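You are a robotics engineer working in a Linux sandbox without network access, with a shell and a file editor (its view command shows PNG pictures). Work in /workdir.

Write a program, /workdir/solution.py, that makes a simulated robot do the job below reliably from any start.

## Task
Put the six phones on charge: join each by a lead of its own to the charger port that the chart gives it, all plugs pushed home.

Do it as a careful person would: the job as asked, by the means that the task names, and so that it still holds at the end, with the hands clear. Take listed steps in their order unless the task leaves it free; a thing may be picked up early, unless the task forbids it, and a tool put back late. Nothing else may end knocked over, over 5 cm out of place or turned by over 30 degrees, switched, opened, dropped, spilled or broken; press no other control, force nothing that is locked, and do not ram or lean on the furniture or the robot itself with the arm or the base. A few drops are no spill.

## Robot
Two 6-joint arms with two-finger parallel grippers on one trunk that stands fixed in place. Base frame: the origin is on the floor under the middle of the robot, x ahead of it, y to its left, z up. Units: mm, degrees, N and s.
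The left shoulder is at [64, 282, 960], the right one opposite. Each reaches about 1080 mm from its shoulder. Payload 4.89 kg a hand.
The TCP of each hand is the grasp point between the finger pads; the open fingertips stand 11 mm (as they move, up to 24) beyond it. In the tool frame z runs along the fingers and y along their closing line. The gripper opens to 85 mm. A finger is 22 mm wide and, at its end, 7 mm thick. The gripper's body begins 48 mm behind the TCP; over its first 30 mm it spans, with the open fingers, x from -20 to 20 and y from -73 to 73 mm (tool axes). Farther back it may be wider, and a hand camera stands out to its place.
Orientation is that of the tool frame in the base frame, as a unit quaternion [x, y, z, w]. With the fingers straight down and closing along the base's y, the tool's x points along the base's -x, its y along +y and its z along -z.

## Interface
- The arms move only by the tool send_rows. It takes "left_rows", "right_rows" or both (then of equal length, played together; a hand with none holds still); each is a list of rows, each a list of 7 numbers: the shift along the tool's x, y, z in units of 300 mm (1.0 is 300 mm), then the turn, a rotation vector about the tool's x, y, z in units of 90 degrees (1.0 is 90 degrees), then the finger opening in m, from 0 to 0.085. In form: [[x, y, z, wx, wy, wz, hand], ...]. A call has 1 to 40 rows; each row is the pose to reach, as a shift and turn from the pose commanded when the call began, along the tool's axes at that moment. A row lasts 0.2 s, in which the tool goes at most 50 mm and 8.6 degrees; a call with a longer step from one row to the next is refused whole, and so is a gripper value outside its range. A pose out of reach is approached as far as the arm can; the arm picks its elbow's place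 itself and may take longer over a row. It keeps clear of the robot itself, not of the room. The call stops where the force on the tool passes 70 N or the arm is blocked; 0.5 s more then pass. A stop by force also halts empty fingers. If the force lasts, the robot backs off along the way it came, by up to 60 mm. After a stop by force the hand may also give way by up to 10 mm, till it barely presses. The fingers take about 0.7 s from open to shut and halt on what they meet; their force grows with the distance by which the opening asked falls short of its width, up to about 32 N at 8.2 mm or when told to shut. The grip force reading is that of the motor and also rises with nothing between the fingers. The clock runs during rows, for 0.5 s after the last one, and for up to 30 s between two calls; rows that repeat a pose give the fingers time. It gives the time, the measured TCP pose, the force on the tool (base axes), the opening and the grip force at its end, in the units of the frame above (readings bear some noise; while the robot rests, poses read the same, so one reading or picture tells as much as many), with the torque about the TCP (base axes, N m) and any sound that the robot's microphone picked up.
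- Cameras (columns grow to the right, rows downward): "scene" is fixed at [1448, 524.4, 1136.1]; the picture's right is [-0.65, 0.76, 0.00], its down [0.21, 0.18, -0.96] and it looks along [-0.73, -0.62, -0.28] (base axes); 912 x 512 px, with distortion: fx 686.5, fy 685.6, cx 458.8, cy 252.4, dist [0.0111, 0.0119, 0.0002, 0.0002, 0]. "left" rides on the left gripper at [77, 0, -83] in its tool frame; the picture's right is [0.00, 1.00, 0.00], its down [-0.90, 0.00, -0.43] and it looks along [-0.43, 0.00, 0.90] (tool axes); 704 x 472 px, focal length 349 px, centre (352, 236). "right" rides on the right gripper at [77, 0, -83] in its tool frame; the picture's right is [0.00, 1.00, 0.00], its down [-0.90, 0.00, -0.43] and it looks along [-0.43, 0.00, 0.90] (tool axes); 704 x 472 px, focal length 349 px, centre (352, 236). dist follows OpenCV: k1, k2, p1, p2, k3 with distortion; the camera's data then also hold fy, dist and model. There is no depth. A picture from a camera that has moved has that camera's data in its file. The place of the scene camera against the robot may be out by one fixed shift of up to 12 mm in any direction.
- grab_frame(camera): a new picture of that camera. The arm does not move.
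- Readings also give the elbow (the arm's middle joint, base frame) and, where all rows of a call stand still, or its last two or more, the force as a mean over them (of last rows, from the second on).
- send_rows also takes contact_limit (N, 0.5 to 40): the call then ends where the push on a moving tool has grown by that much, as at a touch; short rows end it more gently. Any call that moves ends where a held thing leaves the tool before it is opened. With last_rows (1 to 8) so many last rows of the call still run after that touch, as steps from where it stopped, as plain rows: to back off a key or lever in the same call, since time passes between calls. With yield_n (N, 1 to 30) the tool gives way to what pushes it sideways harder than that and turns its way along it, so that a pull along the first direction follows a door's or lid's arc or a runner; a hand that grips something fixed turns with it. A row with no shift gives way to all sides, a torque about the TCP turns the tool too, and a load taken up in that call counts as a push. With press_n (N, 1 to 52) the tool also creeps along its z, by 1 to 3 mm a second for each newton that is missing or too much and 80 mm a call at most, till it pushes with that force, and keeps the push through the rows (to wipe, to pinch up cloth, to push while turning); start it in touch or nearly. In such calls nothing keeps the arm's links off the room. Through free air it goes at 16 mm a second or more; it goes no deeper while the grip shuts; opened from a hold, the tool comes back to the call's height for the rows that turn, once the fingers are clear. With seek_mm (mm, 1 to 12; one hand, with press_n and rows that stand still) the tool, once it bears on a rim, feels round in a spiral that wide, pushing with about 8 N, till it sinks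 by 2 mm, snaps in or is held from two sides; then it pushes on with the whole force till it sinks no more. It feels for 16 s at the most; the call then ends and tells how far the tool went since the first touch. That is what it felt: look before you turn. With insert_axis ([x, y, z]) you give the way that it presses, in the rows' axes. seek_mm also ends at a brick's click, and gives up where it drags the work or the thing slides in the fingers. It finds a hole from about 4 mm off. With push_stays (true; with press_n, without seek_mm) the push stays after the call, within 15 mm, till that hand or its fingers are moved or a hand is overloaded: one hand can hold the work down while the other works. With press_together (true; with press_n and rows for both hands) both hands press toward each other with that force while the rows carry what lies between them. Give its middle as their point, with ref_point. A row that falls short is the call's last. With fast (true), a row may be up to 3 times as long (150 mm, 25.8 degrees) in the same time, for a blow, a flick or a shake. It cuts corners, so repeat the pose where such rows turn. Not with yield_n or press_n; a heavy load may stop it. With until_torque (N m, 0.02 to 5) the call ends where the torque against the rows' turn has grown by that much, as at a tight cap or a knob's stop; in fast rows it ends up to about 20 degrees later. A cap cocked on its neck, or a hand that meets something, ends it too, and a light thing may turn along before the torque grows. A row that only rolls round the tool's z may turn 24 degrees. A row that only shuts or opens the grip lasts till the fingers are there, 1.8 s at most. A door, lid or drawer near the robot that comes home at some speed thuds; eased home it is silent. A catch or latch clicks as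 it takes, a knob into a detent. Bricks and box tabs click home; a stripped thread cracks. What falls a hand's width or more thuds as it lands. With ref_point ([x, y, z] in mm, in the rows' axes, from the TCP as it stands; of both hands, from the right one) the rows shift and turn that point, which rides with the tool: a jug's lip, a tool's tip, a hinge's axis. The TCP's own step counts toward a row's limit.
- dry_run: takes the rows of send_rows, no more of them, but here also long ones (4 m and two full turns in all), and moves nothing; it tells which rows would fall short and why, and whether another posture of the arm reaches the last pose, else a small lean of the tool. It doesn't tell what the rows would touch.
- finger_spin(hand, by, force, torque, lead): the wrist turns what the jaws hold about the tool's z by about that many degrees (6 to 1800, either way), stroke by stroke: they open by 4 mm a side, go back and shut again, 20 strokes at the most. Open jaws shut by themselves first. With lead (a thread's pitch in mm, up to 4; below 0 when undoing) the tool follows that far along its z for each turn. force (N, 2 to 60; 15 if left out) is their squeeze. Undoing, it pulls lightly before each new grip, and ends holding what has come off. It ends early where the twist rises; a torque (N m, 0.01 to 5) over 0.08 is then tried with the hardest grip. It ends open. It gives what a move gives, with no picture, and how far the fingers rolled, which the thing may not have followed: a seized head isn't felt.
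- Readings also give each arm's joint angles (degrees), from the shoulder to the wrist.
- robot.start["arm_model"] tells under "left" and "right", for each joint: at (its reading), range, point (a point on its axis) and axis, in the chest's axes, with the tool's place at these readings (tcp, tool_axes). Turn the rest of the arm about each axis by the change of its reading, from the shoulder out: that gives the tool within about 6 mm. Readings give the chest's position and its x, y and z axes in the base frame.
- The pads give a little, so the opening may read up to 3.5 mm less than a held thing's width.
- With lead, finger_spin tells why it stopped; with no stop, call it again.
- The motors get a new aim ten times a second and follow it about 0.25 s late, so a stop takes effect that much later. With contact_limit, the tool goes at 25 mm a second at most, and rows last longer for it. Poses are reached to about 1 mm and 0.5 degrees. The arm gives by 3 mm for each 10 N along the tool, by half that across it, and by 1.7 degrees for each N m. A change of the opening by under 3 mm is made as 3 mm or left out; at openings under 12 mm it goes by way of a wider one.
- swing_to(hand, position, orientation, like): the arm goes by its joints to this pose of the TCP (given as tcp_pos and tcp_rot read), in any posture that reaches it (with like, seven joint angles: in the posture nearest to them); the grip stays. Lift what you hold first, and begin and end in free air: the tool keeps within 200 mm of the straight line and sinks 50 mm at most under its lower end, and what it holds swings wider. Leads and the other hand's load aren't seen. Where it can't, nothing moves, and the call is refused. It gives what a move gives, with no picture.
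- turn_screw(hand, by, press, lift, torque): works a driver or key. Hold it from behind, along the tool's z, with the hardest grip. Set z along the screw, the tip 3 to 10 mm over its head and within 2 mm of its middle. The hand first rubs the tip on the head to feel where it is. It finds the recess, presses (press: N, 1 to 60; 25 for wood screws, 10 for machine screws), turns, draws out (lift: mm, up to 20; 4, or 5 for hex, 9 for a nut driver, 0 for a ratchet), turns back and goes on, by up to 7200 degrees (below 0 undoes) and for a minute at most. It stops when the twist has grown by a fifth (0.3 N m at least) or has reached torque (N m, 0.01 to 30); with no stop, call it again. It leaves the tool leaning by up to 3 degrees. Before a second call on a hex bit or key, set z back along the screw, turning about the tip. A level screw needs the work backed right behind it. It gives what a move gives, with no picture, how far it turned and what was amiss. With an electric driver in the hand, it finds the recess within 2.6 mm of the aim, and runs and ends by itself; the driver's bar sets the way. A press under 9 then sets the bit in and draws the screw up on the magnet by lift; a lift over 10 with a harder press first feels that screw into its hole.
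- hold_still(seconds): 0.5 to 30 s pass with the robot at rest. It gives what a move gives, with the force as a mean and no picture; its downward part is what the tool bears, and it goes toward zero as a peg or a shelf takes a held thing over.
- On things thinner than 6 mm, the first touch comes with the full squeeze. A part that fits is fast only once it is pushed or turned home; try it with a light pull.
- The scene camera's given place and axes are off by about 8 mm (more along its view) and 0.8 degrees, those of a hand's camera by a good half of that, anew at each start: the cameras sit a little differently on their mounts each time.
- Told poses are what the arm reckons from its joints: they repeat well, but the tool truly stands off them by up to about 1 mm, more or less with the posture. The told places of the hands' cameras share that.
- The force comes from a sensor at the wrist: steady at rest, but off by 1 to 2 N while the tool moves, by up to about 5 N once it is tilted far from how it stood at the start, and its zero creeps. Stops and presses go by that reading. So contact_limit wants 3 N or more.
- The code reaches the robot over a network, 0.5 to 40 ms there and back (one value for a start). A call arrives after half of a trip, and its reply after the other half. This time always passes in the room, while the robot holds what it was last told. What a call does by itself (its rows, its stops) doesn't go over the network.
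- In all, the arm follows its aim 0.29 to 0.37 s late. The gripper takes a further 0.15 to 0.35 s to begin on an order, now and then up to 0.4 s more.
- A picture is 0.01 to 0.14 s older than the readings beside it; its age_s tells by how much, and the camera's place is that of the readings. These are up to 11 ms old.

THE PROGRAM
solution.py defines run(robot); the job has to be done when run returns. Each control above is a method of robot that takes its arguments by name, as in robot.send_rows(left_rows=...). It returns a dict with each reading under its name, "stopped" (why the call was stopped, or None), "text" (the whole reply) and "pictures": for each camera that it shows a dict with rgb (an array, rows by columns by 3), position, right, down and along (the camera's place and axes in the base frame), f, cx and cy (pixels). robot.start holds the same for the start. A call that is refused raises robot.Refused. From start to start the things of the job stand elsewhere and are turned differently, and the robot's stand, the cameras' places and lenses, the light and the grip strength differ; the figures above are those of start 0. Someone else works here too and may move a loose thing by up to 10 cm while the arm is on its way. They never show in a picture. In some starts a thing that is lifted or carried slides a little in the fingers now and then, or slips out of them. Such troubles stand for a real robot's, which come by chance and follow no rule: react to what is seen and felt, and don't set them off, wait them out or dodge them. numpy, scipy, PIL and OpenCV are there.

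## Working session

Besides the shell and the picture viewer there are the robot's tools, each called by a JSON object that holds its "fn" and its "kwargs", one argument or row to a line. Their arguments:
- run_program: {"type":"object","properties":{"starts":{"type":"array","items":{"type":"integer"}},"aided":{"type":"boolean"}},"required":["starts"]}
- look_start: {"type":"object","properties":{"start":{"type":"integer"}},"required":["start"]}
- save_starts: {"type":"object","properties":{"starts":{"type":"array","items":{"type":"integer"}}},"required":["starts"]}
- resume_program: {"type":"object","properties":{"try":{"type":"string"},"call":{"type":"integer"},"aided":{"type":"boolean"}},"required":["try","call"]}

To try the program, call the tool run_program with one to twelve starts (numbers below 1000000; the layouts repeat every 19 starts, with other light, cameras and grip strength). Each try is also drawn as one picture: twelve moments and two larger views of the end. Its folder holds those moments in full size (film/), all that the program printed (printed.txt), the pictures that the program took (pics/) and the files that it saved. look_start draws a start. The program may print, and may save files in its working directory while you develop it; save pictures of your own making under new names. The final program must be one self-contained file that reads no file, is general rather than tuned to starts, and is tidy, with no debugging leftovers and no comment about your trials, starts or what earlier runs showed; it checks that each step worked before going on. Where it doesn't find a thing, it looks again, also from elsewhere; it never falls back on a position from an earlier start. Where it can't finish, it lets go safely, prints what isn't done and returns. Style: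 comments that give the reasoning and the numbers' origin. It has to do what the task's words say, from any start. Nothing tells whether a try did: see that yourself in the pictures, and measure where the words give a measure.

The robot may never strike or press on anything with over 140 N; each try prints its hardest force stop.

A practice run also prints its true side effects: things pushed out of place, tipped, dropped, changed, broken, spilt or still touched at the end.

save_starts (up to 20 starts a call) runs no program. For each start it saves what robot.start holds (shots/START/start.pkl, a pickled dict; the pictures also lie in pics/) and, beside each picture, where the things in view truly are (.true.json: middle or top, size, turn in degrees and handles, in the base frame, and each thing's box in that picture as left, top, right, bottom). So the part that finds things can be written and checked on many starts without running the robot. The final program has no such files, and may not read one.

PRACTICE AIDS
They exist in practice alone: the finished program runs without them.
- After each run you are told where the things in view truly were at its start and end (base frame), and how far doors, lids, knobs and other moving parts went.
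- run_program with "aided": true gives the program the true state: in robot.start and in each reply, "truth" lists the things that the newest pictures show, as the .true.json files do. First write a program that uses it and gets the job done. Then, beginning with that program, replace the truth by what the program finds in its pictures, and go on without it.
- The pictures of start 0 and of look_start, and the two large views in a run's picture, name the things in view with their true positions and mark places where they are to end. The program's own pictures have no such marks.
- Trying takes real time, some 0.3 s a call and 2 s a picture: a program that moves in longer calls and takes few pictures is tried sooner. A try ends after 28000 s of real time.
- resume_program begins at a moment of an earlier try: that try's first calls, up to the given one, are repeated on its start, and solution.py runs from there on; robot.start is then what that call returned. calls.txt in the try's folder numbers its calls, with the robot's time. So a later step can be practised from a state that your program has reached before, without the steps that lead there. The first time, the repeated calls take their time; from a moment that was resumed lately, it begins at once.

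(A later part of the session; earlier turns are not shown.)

```bash
cd /workdir; cat src/10_base.py src/20_camera.py
```

```text
"""Put six phones on charge: each by a lead of its own, to the port that the chart names.

The right hand does the work.  It first looks at the station from several sides, works out from
those pictures how its camera really sits on its mount, and measures the table, the ports and the
phones' sockets.  Then it takes the leads one by one, wide plug first, and looks afresh before
every grasp and every insertion.  Units are mm, degrees and N; places are in the base frame.
"""
import functools
import itertools

import cv2
import numpy as np
from scipy.optimize import least_squares, linear_sum_assignment
from scipy.spatial.transform import Rotation
import sys, time, pickle  #D
np.set_printoptions(suppress=True, precision=1, linewidth=200)  #D
LOG = [None]  #D
def log(*a): print(*a, file=LOG[0])  #D

UP = np.array([0.0, 0.0, 1.0])

# The fingers, felt against the table: with a nearly shut grip their tips stand 24.8 mm beyond the
# TCP and are 22 mm wide and 5.8 mm thick.
FINGER_LENGTH, FINGER_WIDTH, FINGER_THICK = 24.8, 22.0, 5.8


class Trouble(Exception):
    """A step did not work; the message says what was seen or felt."""


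def direction(heading):
    """The level unit vector at this angle from the base's x."""
    return np.array([np.cos(np.radians(heading)), np.sin(np.radians(heading)), 0.0])


def wrapped(angle):
    return (angle + 180.0) % 360.0 - 180.0


def hand_frame(heading, pitch=0.0, roll=0.0):
    """Tool axes with the fingers down and the camera's side of the hand toward `heading`.

    Pitch tilts the fingers toward the heading, roll tilts them to the right of it.  At the
    working heading of about 90 degrees, a positive roll thus points them away from the robot.
    """
    ahead = direction(heading)
    upright = np.column_stack([ahead, np.cross(ahead, UP), -UP])
    return upright @ Rotation.from_euler('XY', [-roll, pitch], degrees=True).as_matrix()


class Hand:
    """One arm, moved through poses given in the base frame."""

    def __init__(self, robot, side):
        self.robot, self.side = robot, side
        self.read(robot.start)
        self.aim, self.aim_axes = self.pos, self.axes
        self.opening = min(self.gap, 85.0)
        chest = np.array(robot.start['chest position'])
        self.shoulder = chest + np.array(robot.start['arm_model'][side]['point'][0])
        self.sounds = []
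        self.pressed = False  # whether the last call ended under load

    def read(self, reply):
        self.pos = np.array(reply[self.side + '_tcp_pos'], float)
        self.axes = Rotation.from_quat(reply[self.side + '_tcp_rot']).as_matrix()
        self.force = np.array(reply[self.side + '_force'], float)
        self.gap = float(reply[self.side + '_finger_gap'])

    def forearm(self, pos, axes):
        """Both ends of the right forearm at this pose of the tool, or None if it is out of reach.

        From the arm model: the wrist's last axis lies 242 mm behind the TCP, the arm's plane
        passes 133.8 mm beside it, and a 100 mm link leads on to the forearm.  Upper arm and
        forearm are 425 and 392 mm long; 7 mm are kept in hand, as a straight arm cannot push.
        The last joint cannot bring the hand's heading within 5 degrees of the arm's bearing.
        """
        wrist = pos - 242.0 * axes[:, 2] - self.shoulder
        bearing = np.arctan2(wrist[1], wrist[0]) - np.arcsin(133.8 / np.hypot(*wrist[:2]))
        outward = direction(np.degrees(bearing))
        link = np.array([-axes[2, 2], axes[:, 2] @ outward])
        out, up = np.array([wrist @ outward, wrist[2]]) - 100.0 * link / np.linalg.norm(link)
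        span = np.hypot(out, up)
        twist = np.degrees(np.arctan2(axes[1, 0], axes[0, 0]) - bearing) % 360
        if span > 810.0 or not 10 < twist < 350:
            return None
        rise = np.arctan2(up, out) + np.arccos((425 ** 2 + span ** 2 - 392 ** 2) / (850 * span))
        return (self.shoulder + 425 * (np.cos(rise) * outward + np.sin(rise) * UP),
                self.shoulder + out * outward + up * UP)

    def leaned(self, pos, heading, pitch=0.0, roll=0.0):
        """The wanted axes, with as much more roll as it takes to reach `pos`."""
        choices = [hand_frame(heading, pitch, more) for more in np.arange(roll, 51, 2)]
        return next((axes for axes in choices if self.forearm(pos, axes) is not None), choices[0])

    def send(self, rows, **options):
        """Play rows of (place, axes, opening); tell whether they ran to their end."""
        table = []
        for pos, axes, opening in rows:
            shift = self.aim_axes.T @ (pos - self.aim) / 300.0
            turn = Rotation.from_matrix(self.aim_axes.T @ axes).as_rotvec(degrees=True) / 90.0
            table.append([*map(float, shift), *map(float, turn), float(opening) / 1000.0])
        reply = self.robot.send_rows(**{self.side + '_rows': table}, **options)
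        self.read(reply)
        self.sounds += [line for line in reply['text'].splitlines() if line.startswith('heard')]
        self.aim, self.aim_axes, self.opening = rows[-1]
        log('   ', self.side[0], len(rows), 'aim', self.aim, 'at', self.pos, 'F', self.force, 'gap', self.gap, 't', reply['clock'], (reply['stopped'] or '')[:70], [l for l in reply['text'].splitlines() if l.startswith('heard')] or '')  #D
        # Rows count from the commanded pose.  After a stop or a press that is only known from the
        # readings; otherwise it is nudged toward them, which evens out their 0.3 mm of scatter.
        lost, self.pressed = self.pressed, bool(reply['stopped']) or 'press_n' in options
        share = 1.0 if lost or self.pressed or np.linalg.norm(self.pos - self.aim) > 1 else 0.3
        error = Rotation.from_matrix(self.aim_axes.T @ self.axes).as_rotvec()
        self.aim = self.aim + share * (self.pos - self.aim)
        self.aim_axes = self.aim_axes @ Rotation.from_rotvec(share * error).as_matrix()
        return not reply['stopped']

    def travel(self, *legs, **options):
        """Go through the legs, each made by `leg`; tell whether no stop cut that short."""
        rows, pos, axes, opening = [], self.aim, self.aim_axes, self.opening
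        for to, to_axes, to_opening, step, dwell in legs:
            to = pos if to is None else np.asarray(to, float)
            opening = opening if to_opening is None else to_opening
            turn = Rotation.from_matrix(axes.T @ (axes if to_axes is None else to_axes)).as_rotvec()
            count = int(max(1, np.ceil(np.linalg.norm(to - pos) / step),
                            np.ceil(np.degrees(np.linalg.norm(turn)) / min(8.0, 2 * step))))
            for share in np.arange(1, count + 1) / count:
                rows.append((pos + share * (to - pos),
                             axes @ Rotation.from_rotvec(share * turn).as_matrix(), opening))
            rows += [rows[-1]] * dwell
            pos, axes = rows[-1][:2]
        return all(self.send(rows[first:first + 40], **options)
                   for first in range(0, len(rows), 40))

    def move(self, *legs, turning=False):
        """Like travel, through free air, where the last pose must be reached."""
        goal = [leg_[0] for leg_ in legs if leg_[0] is not None]
        if legs[0][1] is not None and not turning:
            self.turn_toward(legs[0][1])
        if not self.travel(*legs) or (goal and np.linalg.norm(self.pos - goal[-1]) > 4):
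            raise Trouble('the %s hand was held up at %s' % (self.side, self.pos.round()))

    def turn_toward(self, axes):
        """Turn on the spot, so that the short way to these axes does not pass the wrist's limit."""
        outward = self.pos - self.shoulder
        bearing = np.degrees(np.arctan2(outward[1], outward[0]) - np.arcsin(133.8 / np.hypot(*outward[:2])))
        now, then = ((np.degrees(np.arctan2(frame[1, 0], frame[0, 0])) - bearing) % 360
                     for frame in (self.axes, axes))
        if abs(then - now) > 150:
            self.move(leg(self.pos, self.leaned(self.pos, bearing + (now + then) / 2)), turning=True)

    def grip(self, opening):
        self.travel(leg(opening=opening))


def leg(pos=None, axes=None, opening=None, step=45.0, dwell=0):
    """A straight stretch: `step` mm (or twice as many degrees) a row, then `dwell` rows at rest,
    since the arm lags its aim by about two rows and would cut the corner.  What is not given stays
    as it is."""
    return pos, axes, opening, step, dwell


# --------------------------------------------------------------------------------- the camera

class View:
    """One picture of the hand camera; `mount` is the shared correction of that camera's place."""

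    def __init__(self, picture, mount):
        self.rgb = np.ascontiguousarray(picture['rgb'][..., :3])
        left, _, right = np.linalg.svd(np.column_stack(
            [picture['right'], picture['down'], picture['along']]))
        self.told_axes, self.told_pos = left @ right, np.array(picture['position'], float)
        self.focal = picture['f']
        # The told centre counts from the picture's corner, OpenCV from the first pixel's middle.
        self.centre = np.array([picture['cx'], picture['cy']]) - 0.5
        self.mount = mount

    @property
    def pos(self):
        return self.told_pos + self.told_axes @ self.mount[:3]

    @property
    def axes(self):
        return self.told_axes @ Rotation.from_rotvec(self.mount[3:]).as_matrix()

    def project(self, points):
        seen = (np.asarray(points, float) - self.pos) @ self.axes
        return self.focal * seen[..., :2] / np.maximum(seen[..., 2:], 1e-3) + self.centre

    def rays(self, pixels):
        flat = (np.asarray(pixels, float) - self.centre) / self.focal
        rays = np.concatenate([flat, np.ones_like(flat[..., :1])], -1) @ self.axes.T
        return rays / np.linalg.norm(rays, axis=-1, keepdims=True)

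    def clear_of_fingers(self):
        """Mask of the pixels that the fingers cover at no opening (they begin at row 275)."""
        mask = np.full(self.rgb.shape[:2], 255, np.uint8)
        outline = [[0, 385], [120, 350], [180, 270], [524, 270], [584, 350], [704, 385],
                   [704, 472], [0, 472]]
        return cv2.fillPoly(mask, [np.array(outline)], 0)

    def clear_of_open_fingers(self):
        mask = self.clear_of_fingers()
        mask[:, 255:450] = 255
        return mask

    def sample(self, points, image=None):
        """The picture (or a map made from it) as it shows on this grid of places."""
        image = self.rgb.astype(np.float32) if image is None else image
        return cv2.remap(image, self.project(points).astype(np.float32), None, cv2.INTER_LINEAR)


def grid(origin, across, along, columns, rows):
    """Places origin + column * across + row * along, as an array of rows by columns by 3."""
    return (np.asarray(origin, float) + np.asarray(columns)[None, :, None] * across
            + np.asarray(rows)[:, None, None] * along)


def tints(rgb):
    """Log brightness, blueness and greenness.  Shade changes only the first of them."""
    red, green, blue = np.moveaxis(np.log(np.asarray(rgb, np.float32) + 6.0), -1, 0)
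    return np.stack([(red + green + blue) / 3, blue - red, green - (red + blue) / 2], -1)


def calibrate(views, mount):
    """Correct `mount` in place, and return the places of the features that it was fitted to.

    The camera sits several mm off its told place, but a plug must meet its port within 1 mm.
    Two sight lines to the same feature must cross; with the hand turned differently between the
    pictures, that is true for only one shift and turn of the camera on its mount.
    """
    sift = cv2.SIFT_create(1500, 3, 0.012, 10, 1.6, True)
    features = [sift.detectAndCompute(cv2.cvtColor(view.rgb, cv2.COLOR_RGB2GRAY),
                                      view.clear_of_open_fingers()) for view in views]
    pairs = []
    for a, b in itertools.combinations(range(len(views)), 2):
        (points_a, marks_a), (points_b, marks_b) = features[a], features[b]
        if min(len(points_a), len(points_b)) >= 2:
            pairs += [[a, *points_a[best.queryIdx].pt, b, *points_b[best.trainIdx].pt]
                      for best, second in cv2.BFMatcher().knnMatch(marks_a, marks_b, k=2)
                      if best.distance < 0.78 * second.distance]
    pairs = np.array(pairs).reshape(-1, 6)

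    def sight_lines(sightings):
        origins, rays = np.empty((len(sightings), 3)), np.empty((len(sightings), 3))
        for index, view in enumerate(views):
            own = sightings[:, 0] == index
            origins[own], rays[own] = view.pos, view.rays(sightings[own, 1:])
        return origins, rays

    def misses(trial, chosen):
        """By how many pixels each pair of sight lines fails to cross."""
        mount[:] = trial
        (from_a, ray_a), (from_b, ray_b) = sight_lines(chosen[:, :3]), sight_lines(chosen[:, 3:])
        across_a, across_b = np.cross(from_b - from_a, ray_a), np.cross(from_b - from_a, ray_b)
        spread = np.sqrt((across_a ** 2 + across_b ** 2).sum(1)) + 1e-9
        return views[0].focal * (across_a * ray_b).sum(1) / spread

    # 8 mm and 1 degree on the mount can make 20 pixels; false matches drop out as the fit closes in.
    for limit in (20.0, 6.0, 2.5, 1.2):
        kept = pairs[abs(misses(mount.copy(), pairs)) < limit]
        if len(kept) < 60:
            raise Trouble('the pictures share too few features to calibrate the camera')
        mount[:] = least_squares(misses, mount.copy(), args=(kept,), loss='cauchy',
                                 f_scale=limit / 4, x_scale=[1, 1, 1, 0.003, 0.003, 0.003]).x
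    log('calibration', len(pairs), len(kept), mount[:3], np.degrees(mount[3:]) * 10, 'median px %.2f' % np.median(abs(misses(mount.copy(), kept))))  #D
    (from_a, ray_a), (from_b, ray_b) = sight_lines(kept[:, :3]), sight_lines(kept[:, 3:])
    normal = np.cross(ray_a, ray_b)
    square = (normal ** 2).sum(1)
    depth = (np.cross(from_b - from_a, ray_b) * normal).sum(1) / (square + 1e-12)
    # Sight lines less than 15 degrees apart tell little of the depth.
    return (from_a + depth[:, None] * ray_a)[square > np.sin(np.radians(15)) ** 2]
```

```bash
cd /workdir; cat src/30_station.py src/35_chart.py
```

```text
# -------------------------------------------------------------------------------- the station

# The furniture, measured with the calibrated camera.  Heights count from the table top, and
# "ahead" from the line of the phones' front ends toward the leads.
PHONE_PITCH, PHONE_WIDTH, PHONE_LENGTH, PHONE_TOP = 78.0, 66.5, 146.0, 75.0
SOCKET_SIZE, SOCKET_HEIGHT = (9.6, 3.8), 70.0
PORT_PITCH, PORT_SIZE, PORT_HEIGHT = 48.0, (13.4, 5.6), 27.0
CHARGER_AHEAD, CHARGER_LENGTH, CHARGER_TOP = 48.0, 298.0, 44.0
AXIS_DROP = 0.9  # a seated plug bears no load this far under the middle of the dark opening
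USUAL_TABLE = 740.0  # a work table's height: for the first rough look, until it is measured


def wood_tint(tint):
    """The commonest tint among these pixels: that of the table, which fills most of them."""
    tint = tint.reshape(-1, 3)
    wood = np.median(tint, 0)
    for reach in (0.3, 0.15, 0.1):
        near = np.hypot(*(tint[:, 1:] - wood[1:]).T) < reach
        wood = np.median(tint[near], 0) if near.any() else wood
    return wood


def find_rack(view, table):
    """Middle of the phones' front line and the heading in which their sockets face, or None.

    Seen from above, the rack is a comb: six bars that are not wood, with wood between them.
    """
    step = 2.0
    below = np.append(view.pos[:2], table + PHONE_TOP)
    columns, rows = np.arange(-400, 400, step), np.arange(-400, 160, step)
    comb = np.zeros((int(PHONE_LENGTH / step) + 7, int(6 * PHONE_PITCH / step) + 1), np.float32)
    across = (np.arange(comb.shape[1]) * step) % PHONE_PITCH - PHONE_PITCH / 2
    bars = abs(across) < PHONE_WIDTH / 2
    comb[3:-4, bars] = 1
    comb = np.where(comb > 0, 1 / comb.sum(), -1 / (comb == 0).sum()).astype(np.float32)
    best = (0.25, None)  # a rack in plain view scores over 0.5
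    wood = None
    for heading in np.arange(70.0, 110.5, 1.0):
        places = grid(below, direction(heading - 90), direction(heading), columns, rows)
        seen = view.sample(places, view.clear_of_open_fingers()) > 250
        tint = tints(view.sample(places))
        wood = wood_tint(tint[seen]) if wood is None else wood
        foreign = np.clip(np.hypot(*np.moveaxis(tint[..., 1:] - wood[1:], -1, 0)) / 0.3, 0, 1)
        scores = cv2.matchTemplate(np.where(seen, foreign, 0.5).astype(np.float32), comb,
                                   cv2.TM_CCORR)
        _, score, _, (column, row) = cv2.minMaxLoc(scores)
        if score > best[0]:
            best = (score, (places[row + comb.shape[0] - 4, column + comb.shape[1] // 2], heading))
    log('rack', best)  #D
    return best[1]


def find_hole(views, guess, heading, size, reach):
    """Middle of the dark opening of this size on an upright face near `guess`, and its contrast.

    Each picture is laid onto trial faces.  Only on the true one do they all show, at the same
    place, a box that is darker than each of its four borders.  `reach` bounds the search across,
    ahead and up.
    """
    step, border = 0.25, 1.5
    across, ahead = direction(heading - 90), direction(heading)
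    width, height, rim = (int(round(length / step)) | 1 for length in (*size, border))
    aside, above = (width + rim) // 2, (height + rim) // 2
    pad_x, pad_z = aside + rim, above + rim
    columns = np.arange(-int(reach[0] / step) - pad_x, int(reach[0] / step) + pad_x + 1) * step
    rows = np.arange(-int(reach[2] / step) - pad_z, int(reach[2] / step) + pad_z + 1) * step
    maps = [np.log(view.rgb.max(2).astype(np.float32) + 4) for view in views]
    best = (guess, 0.0)
    for depth in np.arange(-reach[1], reach[1] + step, step):
        places = grid(guess + depth * ahead, across, UP, columns, rows)
        total = 0
        for view, brightness in zip(views, maps):
            face = view.sample(places, brightness)
            box, upright, level = (cv2.blur(face, shape) for shape in
                                   ((width, height), (rim, height), (width, rim)))
            borders = np.array([np.roll(upright, aside, 1), np.roll(upright, -aside, 1),
                                np.roll(level, above, 0), np.roll(level, -above, 0)])
            total = total + (borders.mean(0) + borders.min(0)) / 2 - box
        total = total[pad_z:-pad_z, pad_x:-pad_x] / len(views)
        _, contrast, _, (column, row) = cv2.minMaxLoc(total)
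        if contrast > best[1]:
            best = (places[row + pad_z, column + pad_x], contrast)
    return best


def good_views(views, point, heading):
    """Those of the views that show an opening here from near by and from its front."""
    chosen = []
    for view in views:
        sight = view.pos - point
        column, row = view.project(point).round().astype(int)
        rows, columns = view.rgb.shape[:2]
        if (np.linalg.norm(sight) < 290 and sight @ direction(heading) > 0.4 * np.linalg.norm(sight)
                and 25 < column < columns - 25 and 15 < row < rows - 15
                and view.clear_of_open_fingers()[row + 5, column]):
            chosen.append(view)
    return chosen


class Station:
    """Charger and rack.  The origin is on the table, under the middle of the charger's face."""

    def __init__(self, origin, heading):
        self.origin, self.heading = np.asarray(origin, float), heading
        self.across, self.ahead = direction(heading - 90), direction(heading)
        self.cast = 1.0  # red over blue of a white thing in this camera's pictures

    @property
    def table(self):
        return self.origin[2]

    def at(self, across, ahead, height=0.0):
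        return self.origin + across * self.across + ahead * self.ahead + height * UP

    def local(self, points):
        return (np.asarray(points) - self.origin) @ np.column_stack([self.across, self.ahead, UP])

    def holds(self, points, margin=0.0):
        """Which of the points lie within `margin` of the charger, or of the rack with its phones.
        The shelf stands out 5 mm from under the phones, and 13 mm beside them."""
        across, ahead, height = np.moveaxis(self.local(points), -1, 0)
        return (((abs(across) < CHARGER_LENGTH / 2 + margin) & (ahead < margin)
                 & (height < CHARGER_TOP + margin))
                | ((abs(across) < 3 * PHONE_PITCH + 7 + margin) & (ahead < 5 - CHARGER_AHEAD + margin)
                   & (height < PHONE_TOP + margin)))

    def hides(self, eye, places):
        """Which of these places on the table the furniture hides from that eye."""
        rise = (eye - places) / (eye[2] - places[..., 2:])
        return np.any([self.holds(places + height * rise, 2.0) for height in (0, 20, 39, 55, 71)], 0)



# ---------------------------------------------------------------------------------- the chart

class Chart:
    """The board behind the rack, as the plane that most of the features there lie in."""

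    SWATCH, ROW_PITCHES = (66.0, 28.0), (36.0, 48.0)  # its fields as measured, some 42 mm apart

    def __init__(self, features, station):
        across, ahead, height = station.local(features).T
        behind = -ahead - CHARGER_AHEAD - PHONE_LENGTH
        points = features[(abs(across) < 400) & (behind > 15) & (behind < 400) & (height > PHONE_TOP)]
        if len(points) < 15:
            raise Trouble('no chart is seen behind the rack')
        trios = points[np.random.default_rng(0).integers(len(points), size=(400, 3))]
        normals = np.cross(trios[:, 1] - trios[:, 0], trios[:, 2] - trios[:, 0])
        normals /= np.linalg.norm(normals, axis=1, keepdims=True) + 1e-9
        fitting = abs(((points - trios[:, :1]) * normals[:, None]).sum(2)) < 3.0
        facing = abs(normals @ station.ahead) > 0.7
        points = points[fitting[np.argmax(fitting.sum(1) * facing)]]
        self.middle = points.mean(0)
        normal = np.linalg.svd(points - self.middle, full_matrices=False)[2][2]
        self.normal = normal * np.sign(normal @ station.ahead)
        self.across = np.cross(self.normal, UP) / np.linalg.norm(np.cross(self.normal, UP))
        self.down = np.cross(self.normal, self.across)
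        self.near_edge = points[:, 0].min() - 30.0  # the margin of the paper has no features
        log('chart', len(points), self.middle, self.normal * 100, points.min(0), points.max(0))  #D

    def clears(self, elbow, wrist):
        """Whether a forearm keeps off the board.  Its tube is some 45 mm thick about its axis, and
        the housing of the wrist's first joint stands out by 70 mm."""
        share = np.clip((self.near_edge - elbow[0]) / (wrist[0] - elbow[0]), 0, 1)
        return ((wrist - self.middle) @ self.normal > 82
                and (elbow + share * (wrist - elbow) - self.middle) @ self.normal > 62)

    def read(self, view, phones):
        """For each row from the top the phone whose colour it shows, and the paper's colour.

        `phones` holds the phones' colours.  None is returned unless this picture shows six even
        fields, one under the other, of which each is clearly like one of the phones.
        """
        step = 2.0
        span = np.arange(-300, 300, step)
        places = grid(self.middle, self.across, self.down, span, span)
        rgb = view.sample(places)
        seen = view.sample(places, view.clear_of_open_fingers()) > 250
        near = rgb[seen & (np.linalg.norm(places - self.middle, axis=2) < 80)]
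        if len(near) < 200:
            return None
        paper = np.median(near[near.min(1) > np.median(near.min(1))], 0)
        hue = (tints(rgb) - tints(paper))[..., 1:]
        coloured = (np.clip(np.linalg.norm(hue, axis=2) / 0.3, 0, 1) * seen).astype(np.float32)
        width, height = (int(length / step) for length in self.SWATCH)
        columns = []
        for pitch in np.arange(*self.ROW_PITCHES):
            tops = 3 + (np.arange(6) * pitch / step).round().astype(int)
            comb = np.zeros((tops[-1] + height + 3, width + 8), np.float32)
            for top in tops:
                comb[top:top + height, 4:-4] = 1
            comb = np.where(comb > 0, 1 / comb.sum(), -1 / (comb == 0).sum()).astype(np.float32)
            scores = cv2.matchTemplate(coloured, comb, cv2.TM_CCORR)
            peaks = np.argwhere((scores == cv2.dilate(scores, np.ones((15, 15)))) & (scores > 0.3))
            columns += [(scores[row, column], [
                np.s_[row + top + 3:row + top + height - 3, column + 9:column + width - 1]
                for top in tops]) for row, column in peaks]
        phone_hues = (tints(phones) - tints(paper))[:, 1:]
        bright = rgb.max(2)
        for _, boxes in sorted(columns, key=lambda column: -column[0]):
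            if all(seen[box].mean() > 0.9 and bright[box].std() < 0.15 * bright[box].mean()
                   for box in boxes):
                hues = np.array([np.median(hue[box], (0, 1)) for box in boxes])
                unlike = np.linalg.norm(hues[:, None] - phone_hues[None], axis=2)
                order = unlike.argmin(1)
                log('chart rows', _, (boxes[5][0].start - boxes[0][0].start) * 0.4, order, unlike[range(6), order] * 10, np.sort(unlike, 1)[:, 1] * 10, paper)  #D
                if len(set(order)) == 6:
                    return order, paper
        return None


def phone_colours(view, station):
    """The colours of the phones' backs, from the robot's side of the rack outward."""
    return np.array([np.median(view.sample(grid(
        station.at((slot - 2.5) * PHONE_PITCH, -CHARGER_AHEAD, PHONE_TOP), station.across,
        -station.ahead, np.arange(-20, 21, 2), np.arange(15, 70, 2))), (0, 1)) for slot in range(6)])


def first_port_is_nearest(view, station):
    """Whether the numbers on the charger's top rise away from the robot.  Half way up, a 1 is
    only a stem, with less than half the ink of a 6."""
    inks = []
    for slot in (0, 5):
        label = view.sample(grid(station.at((slot - 2.5) * PORT_PITCH, 0, CHARGER_TOP), station.across,
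                                 -station.ahead, np.arange(-16, 16, 0.5), np.arange(11, 20, 0.5)))
        inks.append((label.mean(2) < 0.6 * np.percentile(label.mean(2), 80)).mean())
    log('inks', np.array(inks) * 100)  #D
    return inks[0] < inks[1]
```

```bash
cd /workdir; cat src/40_plugs.py src/50_survey.py
```

```text
# ---------------------------------------------------------------------------------- the leads

class Kind:
    """The shape of a plug, measured in close pictures; the widths agree with the grip's reading."""

    def __init__(self, name, width, height, length, tip_width, tip_length):
        self.name, self.width, self.height, self.length = name, width, height, length
        self.tip_width, self.tip_length = tip_width, tip_length


WIDE, SMALL = Kind('wide', 16.0, 8.0, 24.0, 12.0, 9.0), Kind('small', 12.0, 7.0, 22.0, 8.3, 6.5)
SLEEVE_LENGTH, SLEEVE_WIDTH, CABLE_WIDTH, CABLE_LENGTH = 10.0, 5.5, 3.6, 355.0


class Plug:
    """Where a plug lies.  `front` is the middle of its body's front face, where the metal tip
    begins; `heading` points from there back to its cable, and that end is raised by `tilt`."""

    def __init__(self, kind, front, heading, white, score, tilt=0.0):
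        self.kind, self.front, self.heading, self.tilt = kind, front, heading % 360, tilt
        self.white, self.score = white, score
        self.axis = np.cos(np.radians(tilt)) * direction(heading) + np.sin(np.radians(tilt)) * UP

    def at(self, back):
        return self.front + back * self.axis

    @property
    def middle(self):
        return self.at(self.kind.length / 2)

    @property
    def cable_end(self):
        return self.at(self.kind.length + SLEEVE_LENGTH)

    def spine(self):
        """Points along its axis from the tip to the sleeve's end, and its half width at each."""
        kind = self.kind
        backs = np.arange(-kind.tip_length, kind.length + SLEEVE_LENGTH + 1, 3.0)
        widths = np.select([backs < 0, backs < kind.length + 1], [kind.tip_width, kind.width],
                           SLEEVE_WIDTH)
        return self.at(backs[:, None]), widths / 2

    def moved(self, shift, turn=0.0, tilt=0.0, kind=None):
        """The same plug shifted, turned about its middle and given this tilt."""
        plug = Plug(kind or self.kind, self.front, self.heading + turn, self.white, self.score, tilt)
        plug.front = self.middle + shift - plug.kind.length / 2 * plug.axis
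        return plug
    def __repr__(self): return '%s%s(%.0f,%.0f,%.0f q%.2f%s)' % (self.kind.name[0], 'bw'[int(self.white)], *self.middle[:2], self.heading, self.score, ' z%.1f t%.1f' % (self.middle[2], self.tilt) if self.tilt or abs(self.middle[2] - 744) > 2 else '')  #D


@functools.lru_cache(2000)
def outline(kind, step, slant=(0.0, 0.0)):
    """A filter that answers 1 to this plug's outline and 0 to any even ground.

    Rows run from the tip back along the cable.  Seen from aside, a plug shows its flanks too and
    looks wider and longer by its height times `slant` (less a little for its rounded edges).
    Also returned: the row of the body's front face.
    """
    fine = 0.25
    across, back = np.meshgrid(np.arange(-16, 16 + fine, fine), np.arange(-16, 46 + fine, fine))
    wider, longer = 0.4 * kind.height * np.array(slant)
    shape = ((abs(across) < kind.width / 2 + wider) & (back > -longer)
             & (back < kind.length + longer))
    shape |= ((abs(across) < kind.tip_width / 2 + wider / 2) & (back > -kind.tip_length - longer / 2)
              & (back < 1))
    shape |= (abs(across) < SLEEVE_WIDTH / 2) & (back > 1) & (back < kind.length + SLEEVE_LENGTH)
    shape |= (abs(across) < CABLE_WIDTH / 2) & (back > 1)
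    inward = cv2.distanceTransform(shape.astype(np.uint8), cv2.DIST_L2, 3) * fine
    outward = cv2.distanceTransform((~shape).astype(np.uint8), cv2.DIST_L2, 3) * fine
    # The outline tells most, so the body's core counts for less; the cable soon bends away.
    fade = np.clip((kind.length + 19 - back) / 9, 0, 1)
    inside = shape * np.where(inward < 2.5, 1.0, 0.5) * fade
    outside = (~shape & (outward < 3.0)) * fade
    weights = (inside / inside.sum() - outside / outside.sum()).astype(np.float32)
    every = int(round(step / fine))
    weights = cv2.blur(weights, (every | 1, every | 1))[::every, ::every] * every ** 2
    return weights - weights.mean(), int(round(16 / step))


class Tabletop:
    """What one picture shows of the table in front of the station, as maps at 0.5 mm a cell."""

    STEP = 0.5

    def __init__(self, view, station):
        self.view, self.eye, self.station = view, view.pos, station
        self.height = station.table + 4.0  # half way up a plug
        self.origin = station.at(-330, -30, 4.0)
        places = grid(self.origin, station.across, station.ahead, np.arange(0, 720, self.STEP),
                      np.arange(0, 350, self.STEP))
        rgb = view.sample(places)
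        self.seen = ((view.sample(places, view.clear_of_open_fingers()) > 250)
                     & ~station.hides(view.pos, places[::4, ::4]).repeat(4, 0).repeat(4, 1))
        # White, black and metal all lack the wood's yellow, so the share of it that is missing
        # in a cell tells how much of the cell is covered, however blurred the picture is.
        yellow = rgb[..., 0] - rgb[..., 2] * station.cast
        bright = rgb.mean(2) + 1
        tint = tints(rgb[::4, ::4])
        wood = wood_tint(tint[self.seen[::4, ::4]])
        bare = (np.hypot(*np.moveaxis(tint[..., 1:] - wood[1:], -1, 0)) < 0.12) & self.seen[::4, ::4]
        bare = cv2.erode(bare.astype(np.uint8), np.ones((3, 3), np.uint8)).astype(np.float32)

        def of_bare_wood(values):
            """The values as the wood close by has them, in whatever shade lies there."""
            blurred = [cv2.GaussianBlur(layer, (0, 0), 3) + 0.01 * cv2.GaussianBlur(layer, (0, 0), 15)
                       for layer in (values[::4, ::4] * bare, bare)]
            usual = np.median(values[::4, ::4][bare > 0]) if bare.any() else 1.0
            return cv2.resize((blurred[0] + 1e-5 * usual) / (blurred[1] + 1e-5), values.shape[::-1])

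        self.cover = np.clip(1.25 * (0.9 - yellow / np.maximum(of_bare_wood(yellow), 3)), 0, 1)
        self.cover[~self.seen] = 0.4
        self.shade = np.log(bright / of_bare_wood(bright))
        # The table's top is the hull of the wood; the dark floor beyond it is no plug.
        self.on_table = np.zeros(self.seen.shape, np.uint8)
        solid = cv2.findNonZero(cv2.erode(bare, np.ones((3, 3), np.uint8)).astype(np.uint8))
        if solid is not None:
            cv2.fillConvexPoly(self.on_table, cv2.convexHull(solid) * 4, 1)
            self.on_table = cv2.dilate(self.on_table, np.ones((17, 17), np.uint8))

    def cells(self, points):
        offset = np.asarray(points) - self.origin
        return np.stack([offset @ self.station.across, offset @ self.station.ahead], -1) / self.STEP

    def read(self, layer, points):
        """A map's values at a grid of places."""
        return cv2.remap(layer.astype(np.float32, copy=False), self.cells(points).astype(np.float32),
                         None, cv2.INTER_LINEAR, borderMode=cv2.BORDER_REPLICATE)

    def as_seen(self, points):
        """Where things that are not on the table appear in the maps."""
        sight = points - self.eye
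        return self.eye + sight * (self.height - self.eye[2]) / sight[..., 2:]

    def fit(self, rough, turns):
        """The best fit within 7 mm and these turns of a roughly known plug, at its height."""
        kind, sight, fits = rough.kind, rough.middle - self.eye, []
        weights, front_row = outline(kind, self.STEP, tuple(
            round(abs(sight @ direction(rough.heading + turn) / sight[2]), 1) for turn in (-90, 0)))
        columns = (np.arange(weights.shape[1] + 28) - weights.shape[1] // 2 - 14) * self.STEP
        rows = (np.arange(weights.shape[0] + 28) - front_row - 14) * self.STEP
        for turn in turns:
            trial = rough.moved(0, turn, rough.tilt)
            places = grid(trial.front, direction(trial.heading - 90), trial.axis, columns, rows)
            scores = cv2.matchTemplate(self.read(self.cover, self.as_seen(places)), weights,
                                       cv2.TM_CCORR)
            _, score, _, (column, row) = cv2.minMaxLoc(scores)
            fits.append((score, *places[row + front_row, column + weights.shape[1] // 2], turn))
        # The mean over the fits that are nearly as good as the best is finer than their steps.
        fits = np.array(fits)
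        score = fits[:, 0].max()
        *front, turn = np.average(fits[:, 1:], 0, np.maximum(fits[:, 0] - score + 0.015, 0))
        plug = Plug(kind, np.array(front), rough.heading + turn, False, score, rough.tilt)
        # A black body may shine, so its round sleeve and cable are asked as well.
        spine = grid(plug.front, direction(plug.heading - 90), plug.axis, [-1, 0, 1],
                     np.arange(2, kind.length + 18))
        plug.white = np.median(self.read(self.shade, self.as_seen(spine))) > -0.1
        return plug

    def plug_near(self, rough, kinds):
        rough = max((self.fit(rough.moved(0, 0, rough.tilt, kind), range(-12, 13, 6))
                     for kind in kinds), key=lambda plug: plug.score)
        return self.fit(rough, range(-5, 6))

    def plugs(self):
        """All that looks like a loose plug, the surest first."""
        cover = cv2.resize(self.cover, None, fx=0.5, fy=0.5, interpolation=cv2.INTER_AREA)
        weights, front_row = outline(Kind('either', 14.5, 7.5, 23.0, 10.0, 8.0), 1.0)
        headings, answers = np.arange(0, 360, 15), []
        for heading in headings:
            turn = cv2.getRotationMatrix2D((weights.shape[1] // 2, front_row + 11.5),
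                                           float(self.station.heading - heading), 1.0)
            turn[:, 2] += 36 - np.array([weights.shape[1] // 2, front_row + 11.5])
            answers.append(cv2.filter2D(cover, -1, cv2.warpAffine(weights, turn, (73, 73))))
        best, which = np.max(answers, 0), np.argmax(answers, 0)
        best[~(self.seen & (self.on_table > 0))[::2, ::2]] = 0
        peaks = np.argwhere((best == cv2.dilate(best, np.ones((9, 9), np.uint8))) & (best > 0.27))
        found = []
        for row, column in sorted(peaks, key=lambda peak: -best[tuple(peak)])[:30]:
            middle = self.origin + column * self.station.across + row * self.station.ahead
            if all(np.linalg.norm(middle - plug.middle) > 11 or plug.score < 0.6 for plug in found):
                rough = Plug(WIDE, middle, headings[which[row, column]], False, 0.0)
                rough.front = middle - WIDE.length / 2 * rough.axis
                found += [self.plug_near(rough.moved(0, flip), (WIDE, SMALL)) for flip in (0, 180)]
        kept = []
        for plug in sorted(found, key=lambda plug: -plug.score):
            spine = np.array([plug.at(back) for back in (0, 11, 22)])
            if plug.score > 0.35 and all(
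                    np.linalg.norm(spine - other.at(back), axis=1).min() > 9
                    for other in kept for back in (-4, 4, 12, 20, 28)):
                kept.append(plug)
        return kept

    def links(self, start, heading, white, plugs):
        """For each plug, how well a cable of this colour is seen to run to it from `start`.

        Many paths are grown at once, 4 mm a step, and those are kept that stay on such a cable
        and bend least.  The answer is near 1 for an unbroken cable and 0 where no path arrives.
        """
        tone = np.clip((self.shade + 0.1) / 0.2 if white else -self.shade / 0.3, 0, 1)
        cable = cv2.GaussianBlur(self.cover * (0.4 + 0.6 * tone), (0, 0), 1.2)
        cable[~self.seen | (self.on_table == 0)] = 0.55  # a cable may or may not be there
        turns = np.array([0, -5, 5, -11, 11, -19, 19, -28, 28])  # at most a radius of 8 mm
        ends = np.array([plug.cable_end for plug in plugs]).reshape(-1, 3)
        arrivals = np.array([plug.heading + 180 for plug in plugs])
        places = start + np.array([-2, 0, 2])[:, None] * direction(heading - 90)
        headings, bends, costs = np.full(3, float(heading)), np.zeros(3), np.zeros(3)
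        best = np.zeros(len(plugs))
        for count in range(1, int(1.25 * CABLE_LENGTH / 4)):
            costs = (costs[:, None] + (turns / 45) ** 2 + ((turns - bends[:, None]) / 30) ** 2).ravel()
            bends, headings = np.tile(turns, len(bends)), (headings[:, None] + turns).ravel()
            angles = np.radians(headings)
            places = places.repeat(len(turns), 0) + 4 * np.column_stack(
                [np.cos(angles), np.sin(angles), 0 * angles])
            costs += 1 - self.read(cable, places[None])[0]
            order = np.argsort(costs)
            states = np.column_stack([places[order, :2] / 2, headings[order] / 10]).round()
            kept = order[np.sort(np.unique(states @ [1e6, 1e3, 1], return_index=True)[1])[:600]]
            places, headings, bends, costs = places[kept], headings[kept], bends[kept], costs[kept]
            if count > 0.8 * CABLE_LENGTH / 4:
                there = ((np.linalg.norm(places[:, None, :2] - ends[:, :2], axis=2) < 5)
                         & (abs(wrapped(headings[:, None] - arrivals)) < 35))
                best = np.maximum(best, (there * (1 - costs[:, None] / count)).max(0))
        return best


def in_space(rough, top, slanted):
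    """A plug's true height and tilt, from its fits to a picture from above and one from aside.

    To each eye, the plug's axis lies in one plane with its fit; the two planes cross in it.
    """
    plug, other = (tabletop.plug_near(rough, [rough.kind]) for tabletop in (top, slanted))
    eye, other_eye = top.eye, slanted.eye
    normal, other_normal = np.cross(plug.front - eye, plug.axis), np.cross(other.front - other_eye, other.axis)
    axis = np.cross(normal, other_normal)
    axis *= np.sign(axis @ plug.axis) / np.linalg.norm(axis)
    sight = plug.front - eye
    front = eye + sight * ((other_eye - eye) @ other_normal) / (sight @ other_normal)
    score = (plug.score + other.score) / 2 - 0.3 * (plug.white != rough.white)
    return Plug(plug.kind, front, np.degrees(np.arctan2(axis[1], axis[0])), rough.white, score,
                np.clip(np.degrees(np.arcsin(axis[2])), -50, 50))


def locate(rough, eye, top, slanted):
    """Measure a plug that was seen from `eye` in two close pictures.

    It may hang on a cable, and so be anywhere along that line of sight; low is likelier.
    """
    table, found = top.station.table, []
    for height in range(4, 60, 9):
        along = (eye - rough.middle) * (table + height - rough.middle[2]) / (eye - rough.middle)[2]
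        found.append(in_space(rough.moved(along), top, slanted))
        if found[-1].score > 0.62 and abs(found[-1].middle[2] - table - height) < 7:
            break
    plug = in_space(max(found, key=lambda plug: plug.score - abs(plug.middle[2] - table) / 500), top, slanted)
    # Against plugs known to lie flat, the method reads 2 degrees of tilt too little and 1.5 mm of
    # height too much, and scatters by as much again.  Within that, a plug lies flat on the table.
    tilt = plug.tilt + 2 if abs(plug.tilt + 2) > 4 else 0.0
    resting = plug.kind.height / 2 + plug.kind.length / 2 * np.sin(np.radians(abs(tilt)))
    free = plug.middle[2] - table - resting
    return plug.moved(-(free if free < 5 else 1.5) * UP, 0, tilt)


# --------------------------------------------------------------------------------- the survey

class Hole:
    """A port or a phone's socket: the middle of its opening, and the kind of plug that it takes."""

    def __init__(self, name, kind, place):
        self.name, self.kind, self.place = name, kind, place
        self.partner = None  # the hole that the chart joins it to
        self.end = None  # the end of a lead that sits in it
        self.misses = 0  # how often a plug has not gone in since the hole was measured


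class Surveyor:
    """Looks at the workplace with the right hand's camera, and keeps what it has measured."""

    def __init__(self, robot):
        self.robot, self.hand = robot, Hand(robot, 'right')
        self.mount = np.zeros(6)
        self.station = self.chart = None
        self.holes = []

    def look_from(self, pos, heading, pitch=0.0, roll=0.0):
        # The rows at rest let the fingers open and the arm stand still before the picture.
        dwell = 1 if self.hand.opening > 80 else 3
        self.hand.move(leg(pos, self.hand.leaned(pos, heading, pitch, roll), 85, dwell=dwell))
        return self.picture()

    def picture(self):
        reply = self.robot.grab_frame(camera='right')
        self.truth = reply.get('truth') or []  #D
        log('  picture', self.robot.n)  #D
        return View(reply['pictures']['right'], self.mount)

    def look_around(self, stands):
        """Pictures from stands given as across, ahead, height, turn, pitch and roll."""
        return [self.look_from(self.station.at(*stand[:3]), self.station.heading + stand[3], *stand[4:])
                for stand in stands]

    def find_station(self):
        """Find the rack from above, 350 mm over the table, and return that picture."""
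        # The left hand makes room.  The right one turns close to the trunk, away from the board.
        Hand(self.robot, 'left').move(leg([520, 460, 1100]))
        self.hand.move(leg([min(self.hand.pos[0], 540), self.hand.pos[1], 1100]),
                       leg([560, -130, 1100], hand_frame(135)))
        for x, y in ((780, -130), (760, -30), (700, 100)):
            view = self.look_from(np.array([x, y, 1090.0]), 90, -10)
            if self.place_station(view):
                return view
        raise Trouble('the rack with the phones is not to be seen')

    def place_station(self, view):
        rack = find_rack(view, USUAL_TABLE)
        if rack:
            middle, heading = rack
            self.station = Station(middle + CHARGER_AHEAD * direction(heading) - PHONE_TOP * UP, heading)
        return bool(rack)

    def measure_ports(self, views):
        """Set the station by the row of its six ports."""
        station = self.station
        offsets = (np.arange(6) - 2.5) * PORT_PITCH
        guesses = [station.at(offset, 0, PORT_HEIGHT) for offset in offsets]
        found = [find_hole(good_views(views, guess, station.heading), guess, station.heading,
                           PORT_SIZE, (6, 7, 5)) for guess in guesses]
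        log('ports', [(station.local(place), round(contrast, 2)) for place, contrast in found])  #D
        clear = np.array([contrast > 0.35 for _, contrast in found])
        if clear.sum() < 4:
            raise Trouble("the charger's ports are not clearly seen")
        places = np.array([place for place, _ in found])[clear]
        run, middle = np.polyfit(offsets[clear], places, 1)
        self.station = Station(middle - PORT_HEIGHT * UP, np.degrees(np.arctan2(run[1], run[0])) + 90)
        log('station', self.station.origin, self.station.heading)  #D

    def measure_socket(self, views, guess):
        """The phones lie loose, so each socket is sought by itself, at the shelf's height."""
        station = self.station
        place, contrast = find_hole(good_views(views, guess, station.heading), guess, station.heading,
                                    SOCKET_SIZE, (12, 6, 0))
        log('socket', station.local(place), round(contrast, 2))  #D
        return place if contrast > 0.2 else None

    def measure_again(self, socket):
        """A phone may have been nudged since the survey."""
        across = self.station.local(socket.place)[0]
        views = self.look_around([(min(across, 115) + aside, -10, 135, 0, -35, 0) for aside in (-70, 0)])
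        place = self.measure_socket(views, socket.place + AXIS_DROP * UP)
        if place is not None:
            socket.place[:2] = place[:2]

    def feel_height(self):
        """Touch the charger's top between two numbers: the hand's own reckoning of heights is up
        to 1 mm off, and the fingers have to stop just short of the table."""
        station, hand = self.station, self.hand
        top = station.at(0, -18, CHARGER_TOP + FINGER_LENGTH)
        hand.move(leg(top + 60 * UP, hand_frame(station.heading), 0, dwell=2), leg(top + 5 * UP, dwell=2))
        if hand.travel(leg(top - 5 * UP, step=1.5), contact_limit=4):
            raise Trouble("the charger's top is not where it was seen")
        log('felt', hand.pos[2] - top[2])  #D
        station.origin[2] += hand.pos[2] - top[2]
        hand.move(leg(top + 60 * UP))

    def read_chart(self, views, phones):
        """The phones' places in the rack in the order of the chart's rows."""
        for stand in ((20, 0, 240, 0, -45, 0), (90, 0, 240, 0, -45, 0), (-60, 0, 240, 0, -45, 0), None):
            for view in views:
                reading = self.chart.read(view, phones)
                if reading:
                    order, paper = reading
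                    self.station.cast = paper[0] / paper[2]
                    return order
            views = self.look_around([stand] if stand else [])
        raise Trouble('the chart cannot be read')

    def survey(self):
        """Measure the station's holes, and pair them as the chart says."""
        above = self.find_station()
        # The hand is turned about each of its axes for the calibration; the lower stands face
        # the openings, and two of the others the chart.
        views = [above] + self.look_around([
            (70, 0, 210, 45, 0, 15), (50, 0, 230, 5, -45, 0), (-70, 0, 230, 20, -45, 0),
            (-100, 20, 200, -40, 0, -15), (-120, -10, 122, 0, -35, 0), (0, -10, 122, 0, -35, 0),
            (115, -10, 125, 0, -35, 0)])
        features = calibrate(views, self.mount)
        self.place_station(above)
        self.measure_ports(views)
        station = self.station
        self.chart = Chart(features, station)
        phones = phone_colours(above, station)
        sockets = []
        for slot in range(6):
            guess = station.at((slot - 2.5) * PHONE_PITCH, -CHARGER_AHEAD, SOCKET_HEIGHT)
            place = self.measure_socket(views, guess)
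            sockets.append(Hole('phone %d in the rack' % (slot + 1), SMALL, guess if place is None else place))
        order = self.read_chart(views[2:4], phones)
        self.feel_height()
        for socket in sockets:
            socket.place[2] = station.table + SOCKET_HEIGHT - AXIS_DROP
        slots = range(6) if first_port_is_nearest(above, station) else range(5, -1, -1)
        ports = [Hole('port %d' % (row + 1), WIDE, station.at((slot - 2.5) * PORT_PITCH, 0, PORT_HEIGHT - AXIS_DROP))
                 for row, slot in enumerate(slots)]
        # The chart lists the ports from 1 to 6, top down.
        for port, slot in zip(ports, order):
            port.partner, sockets[slot].partner = sockets[slot], port
        self.holes = ports + sockets
```

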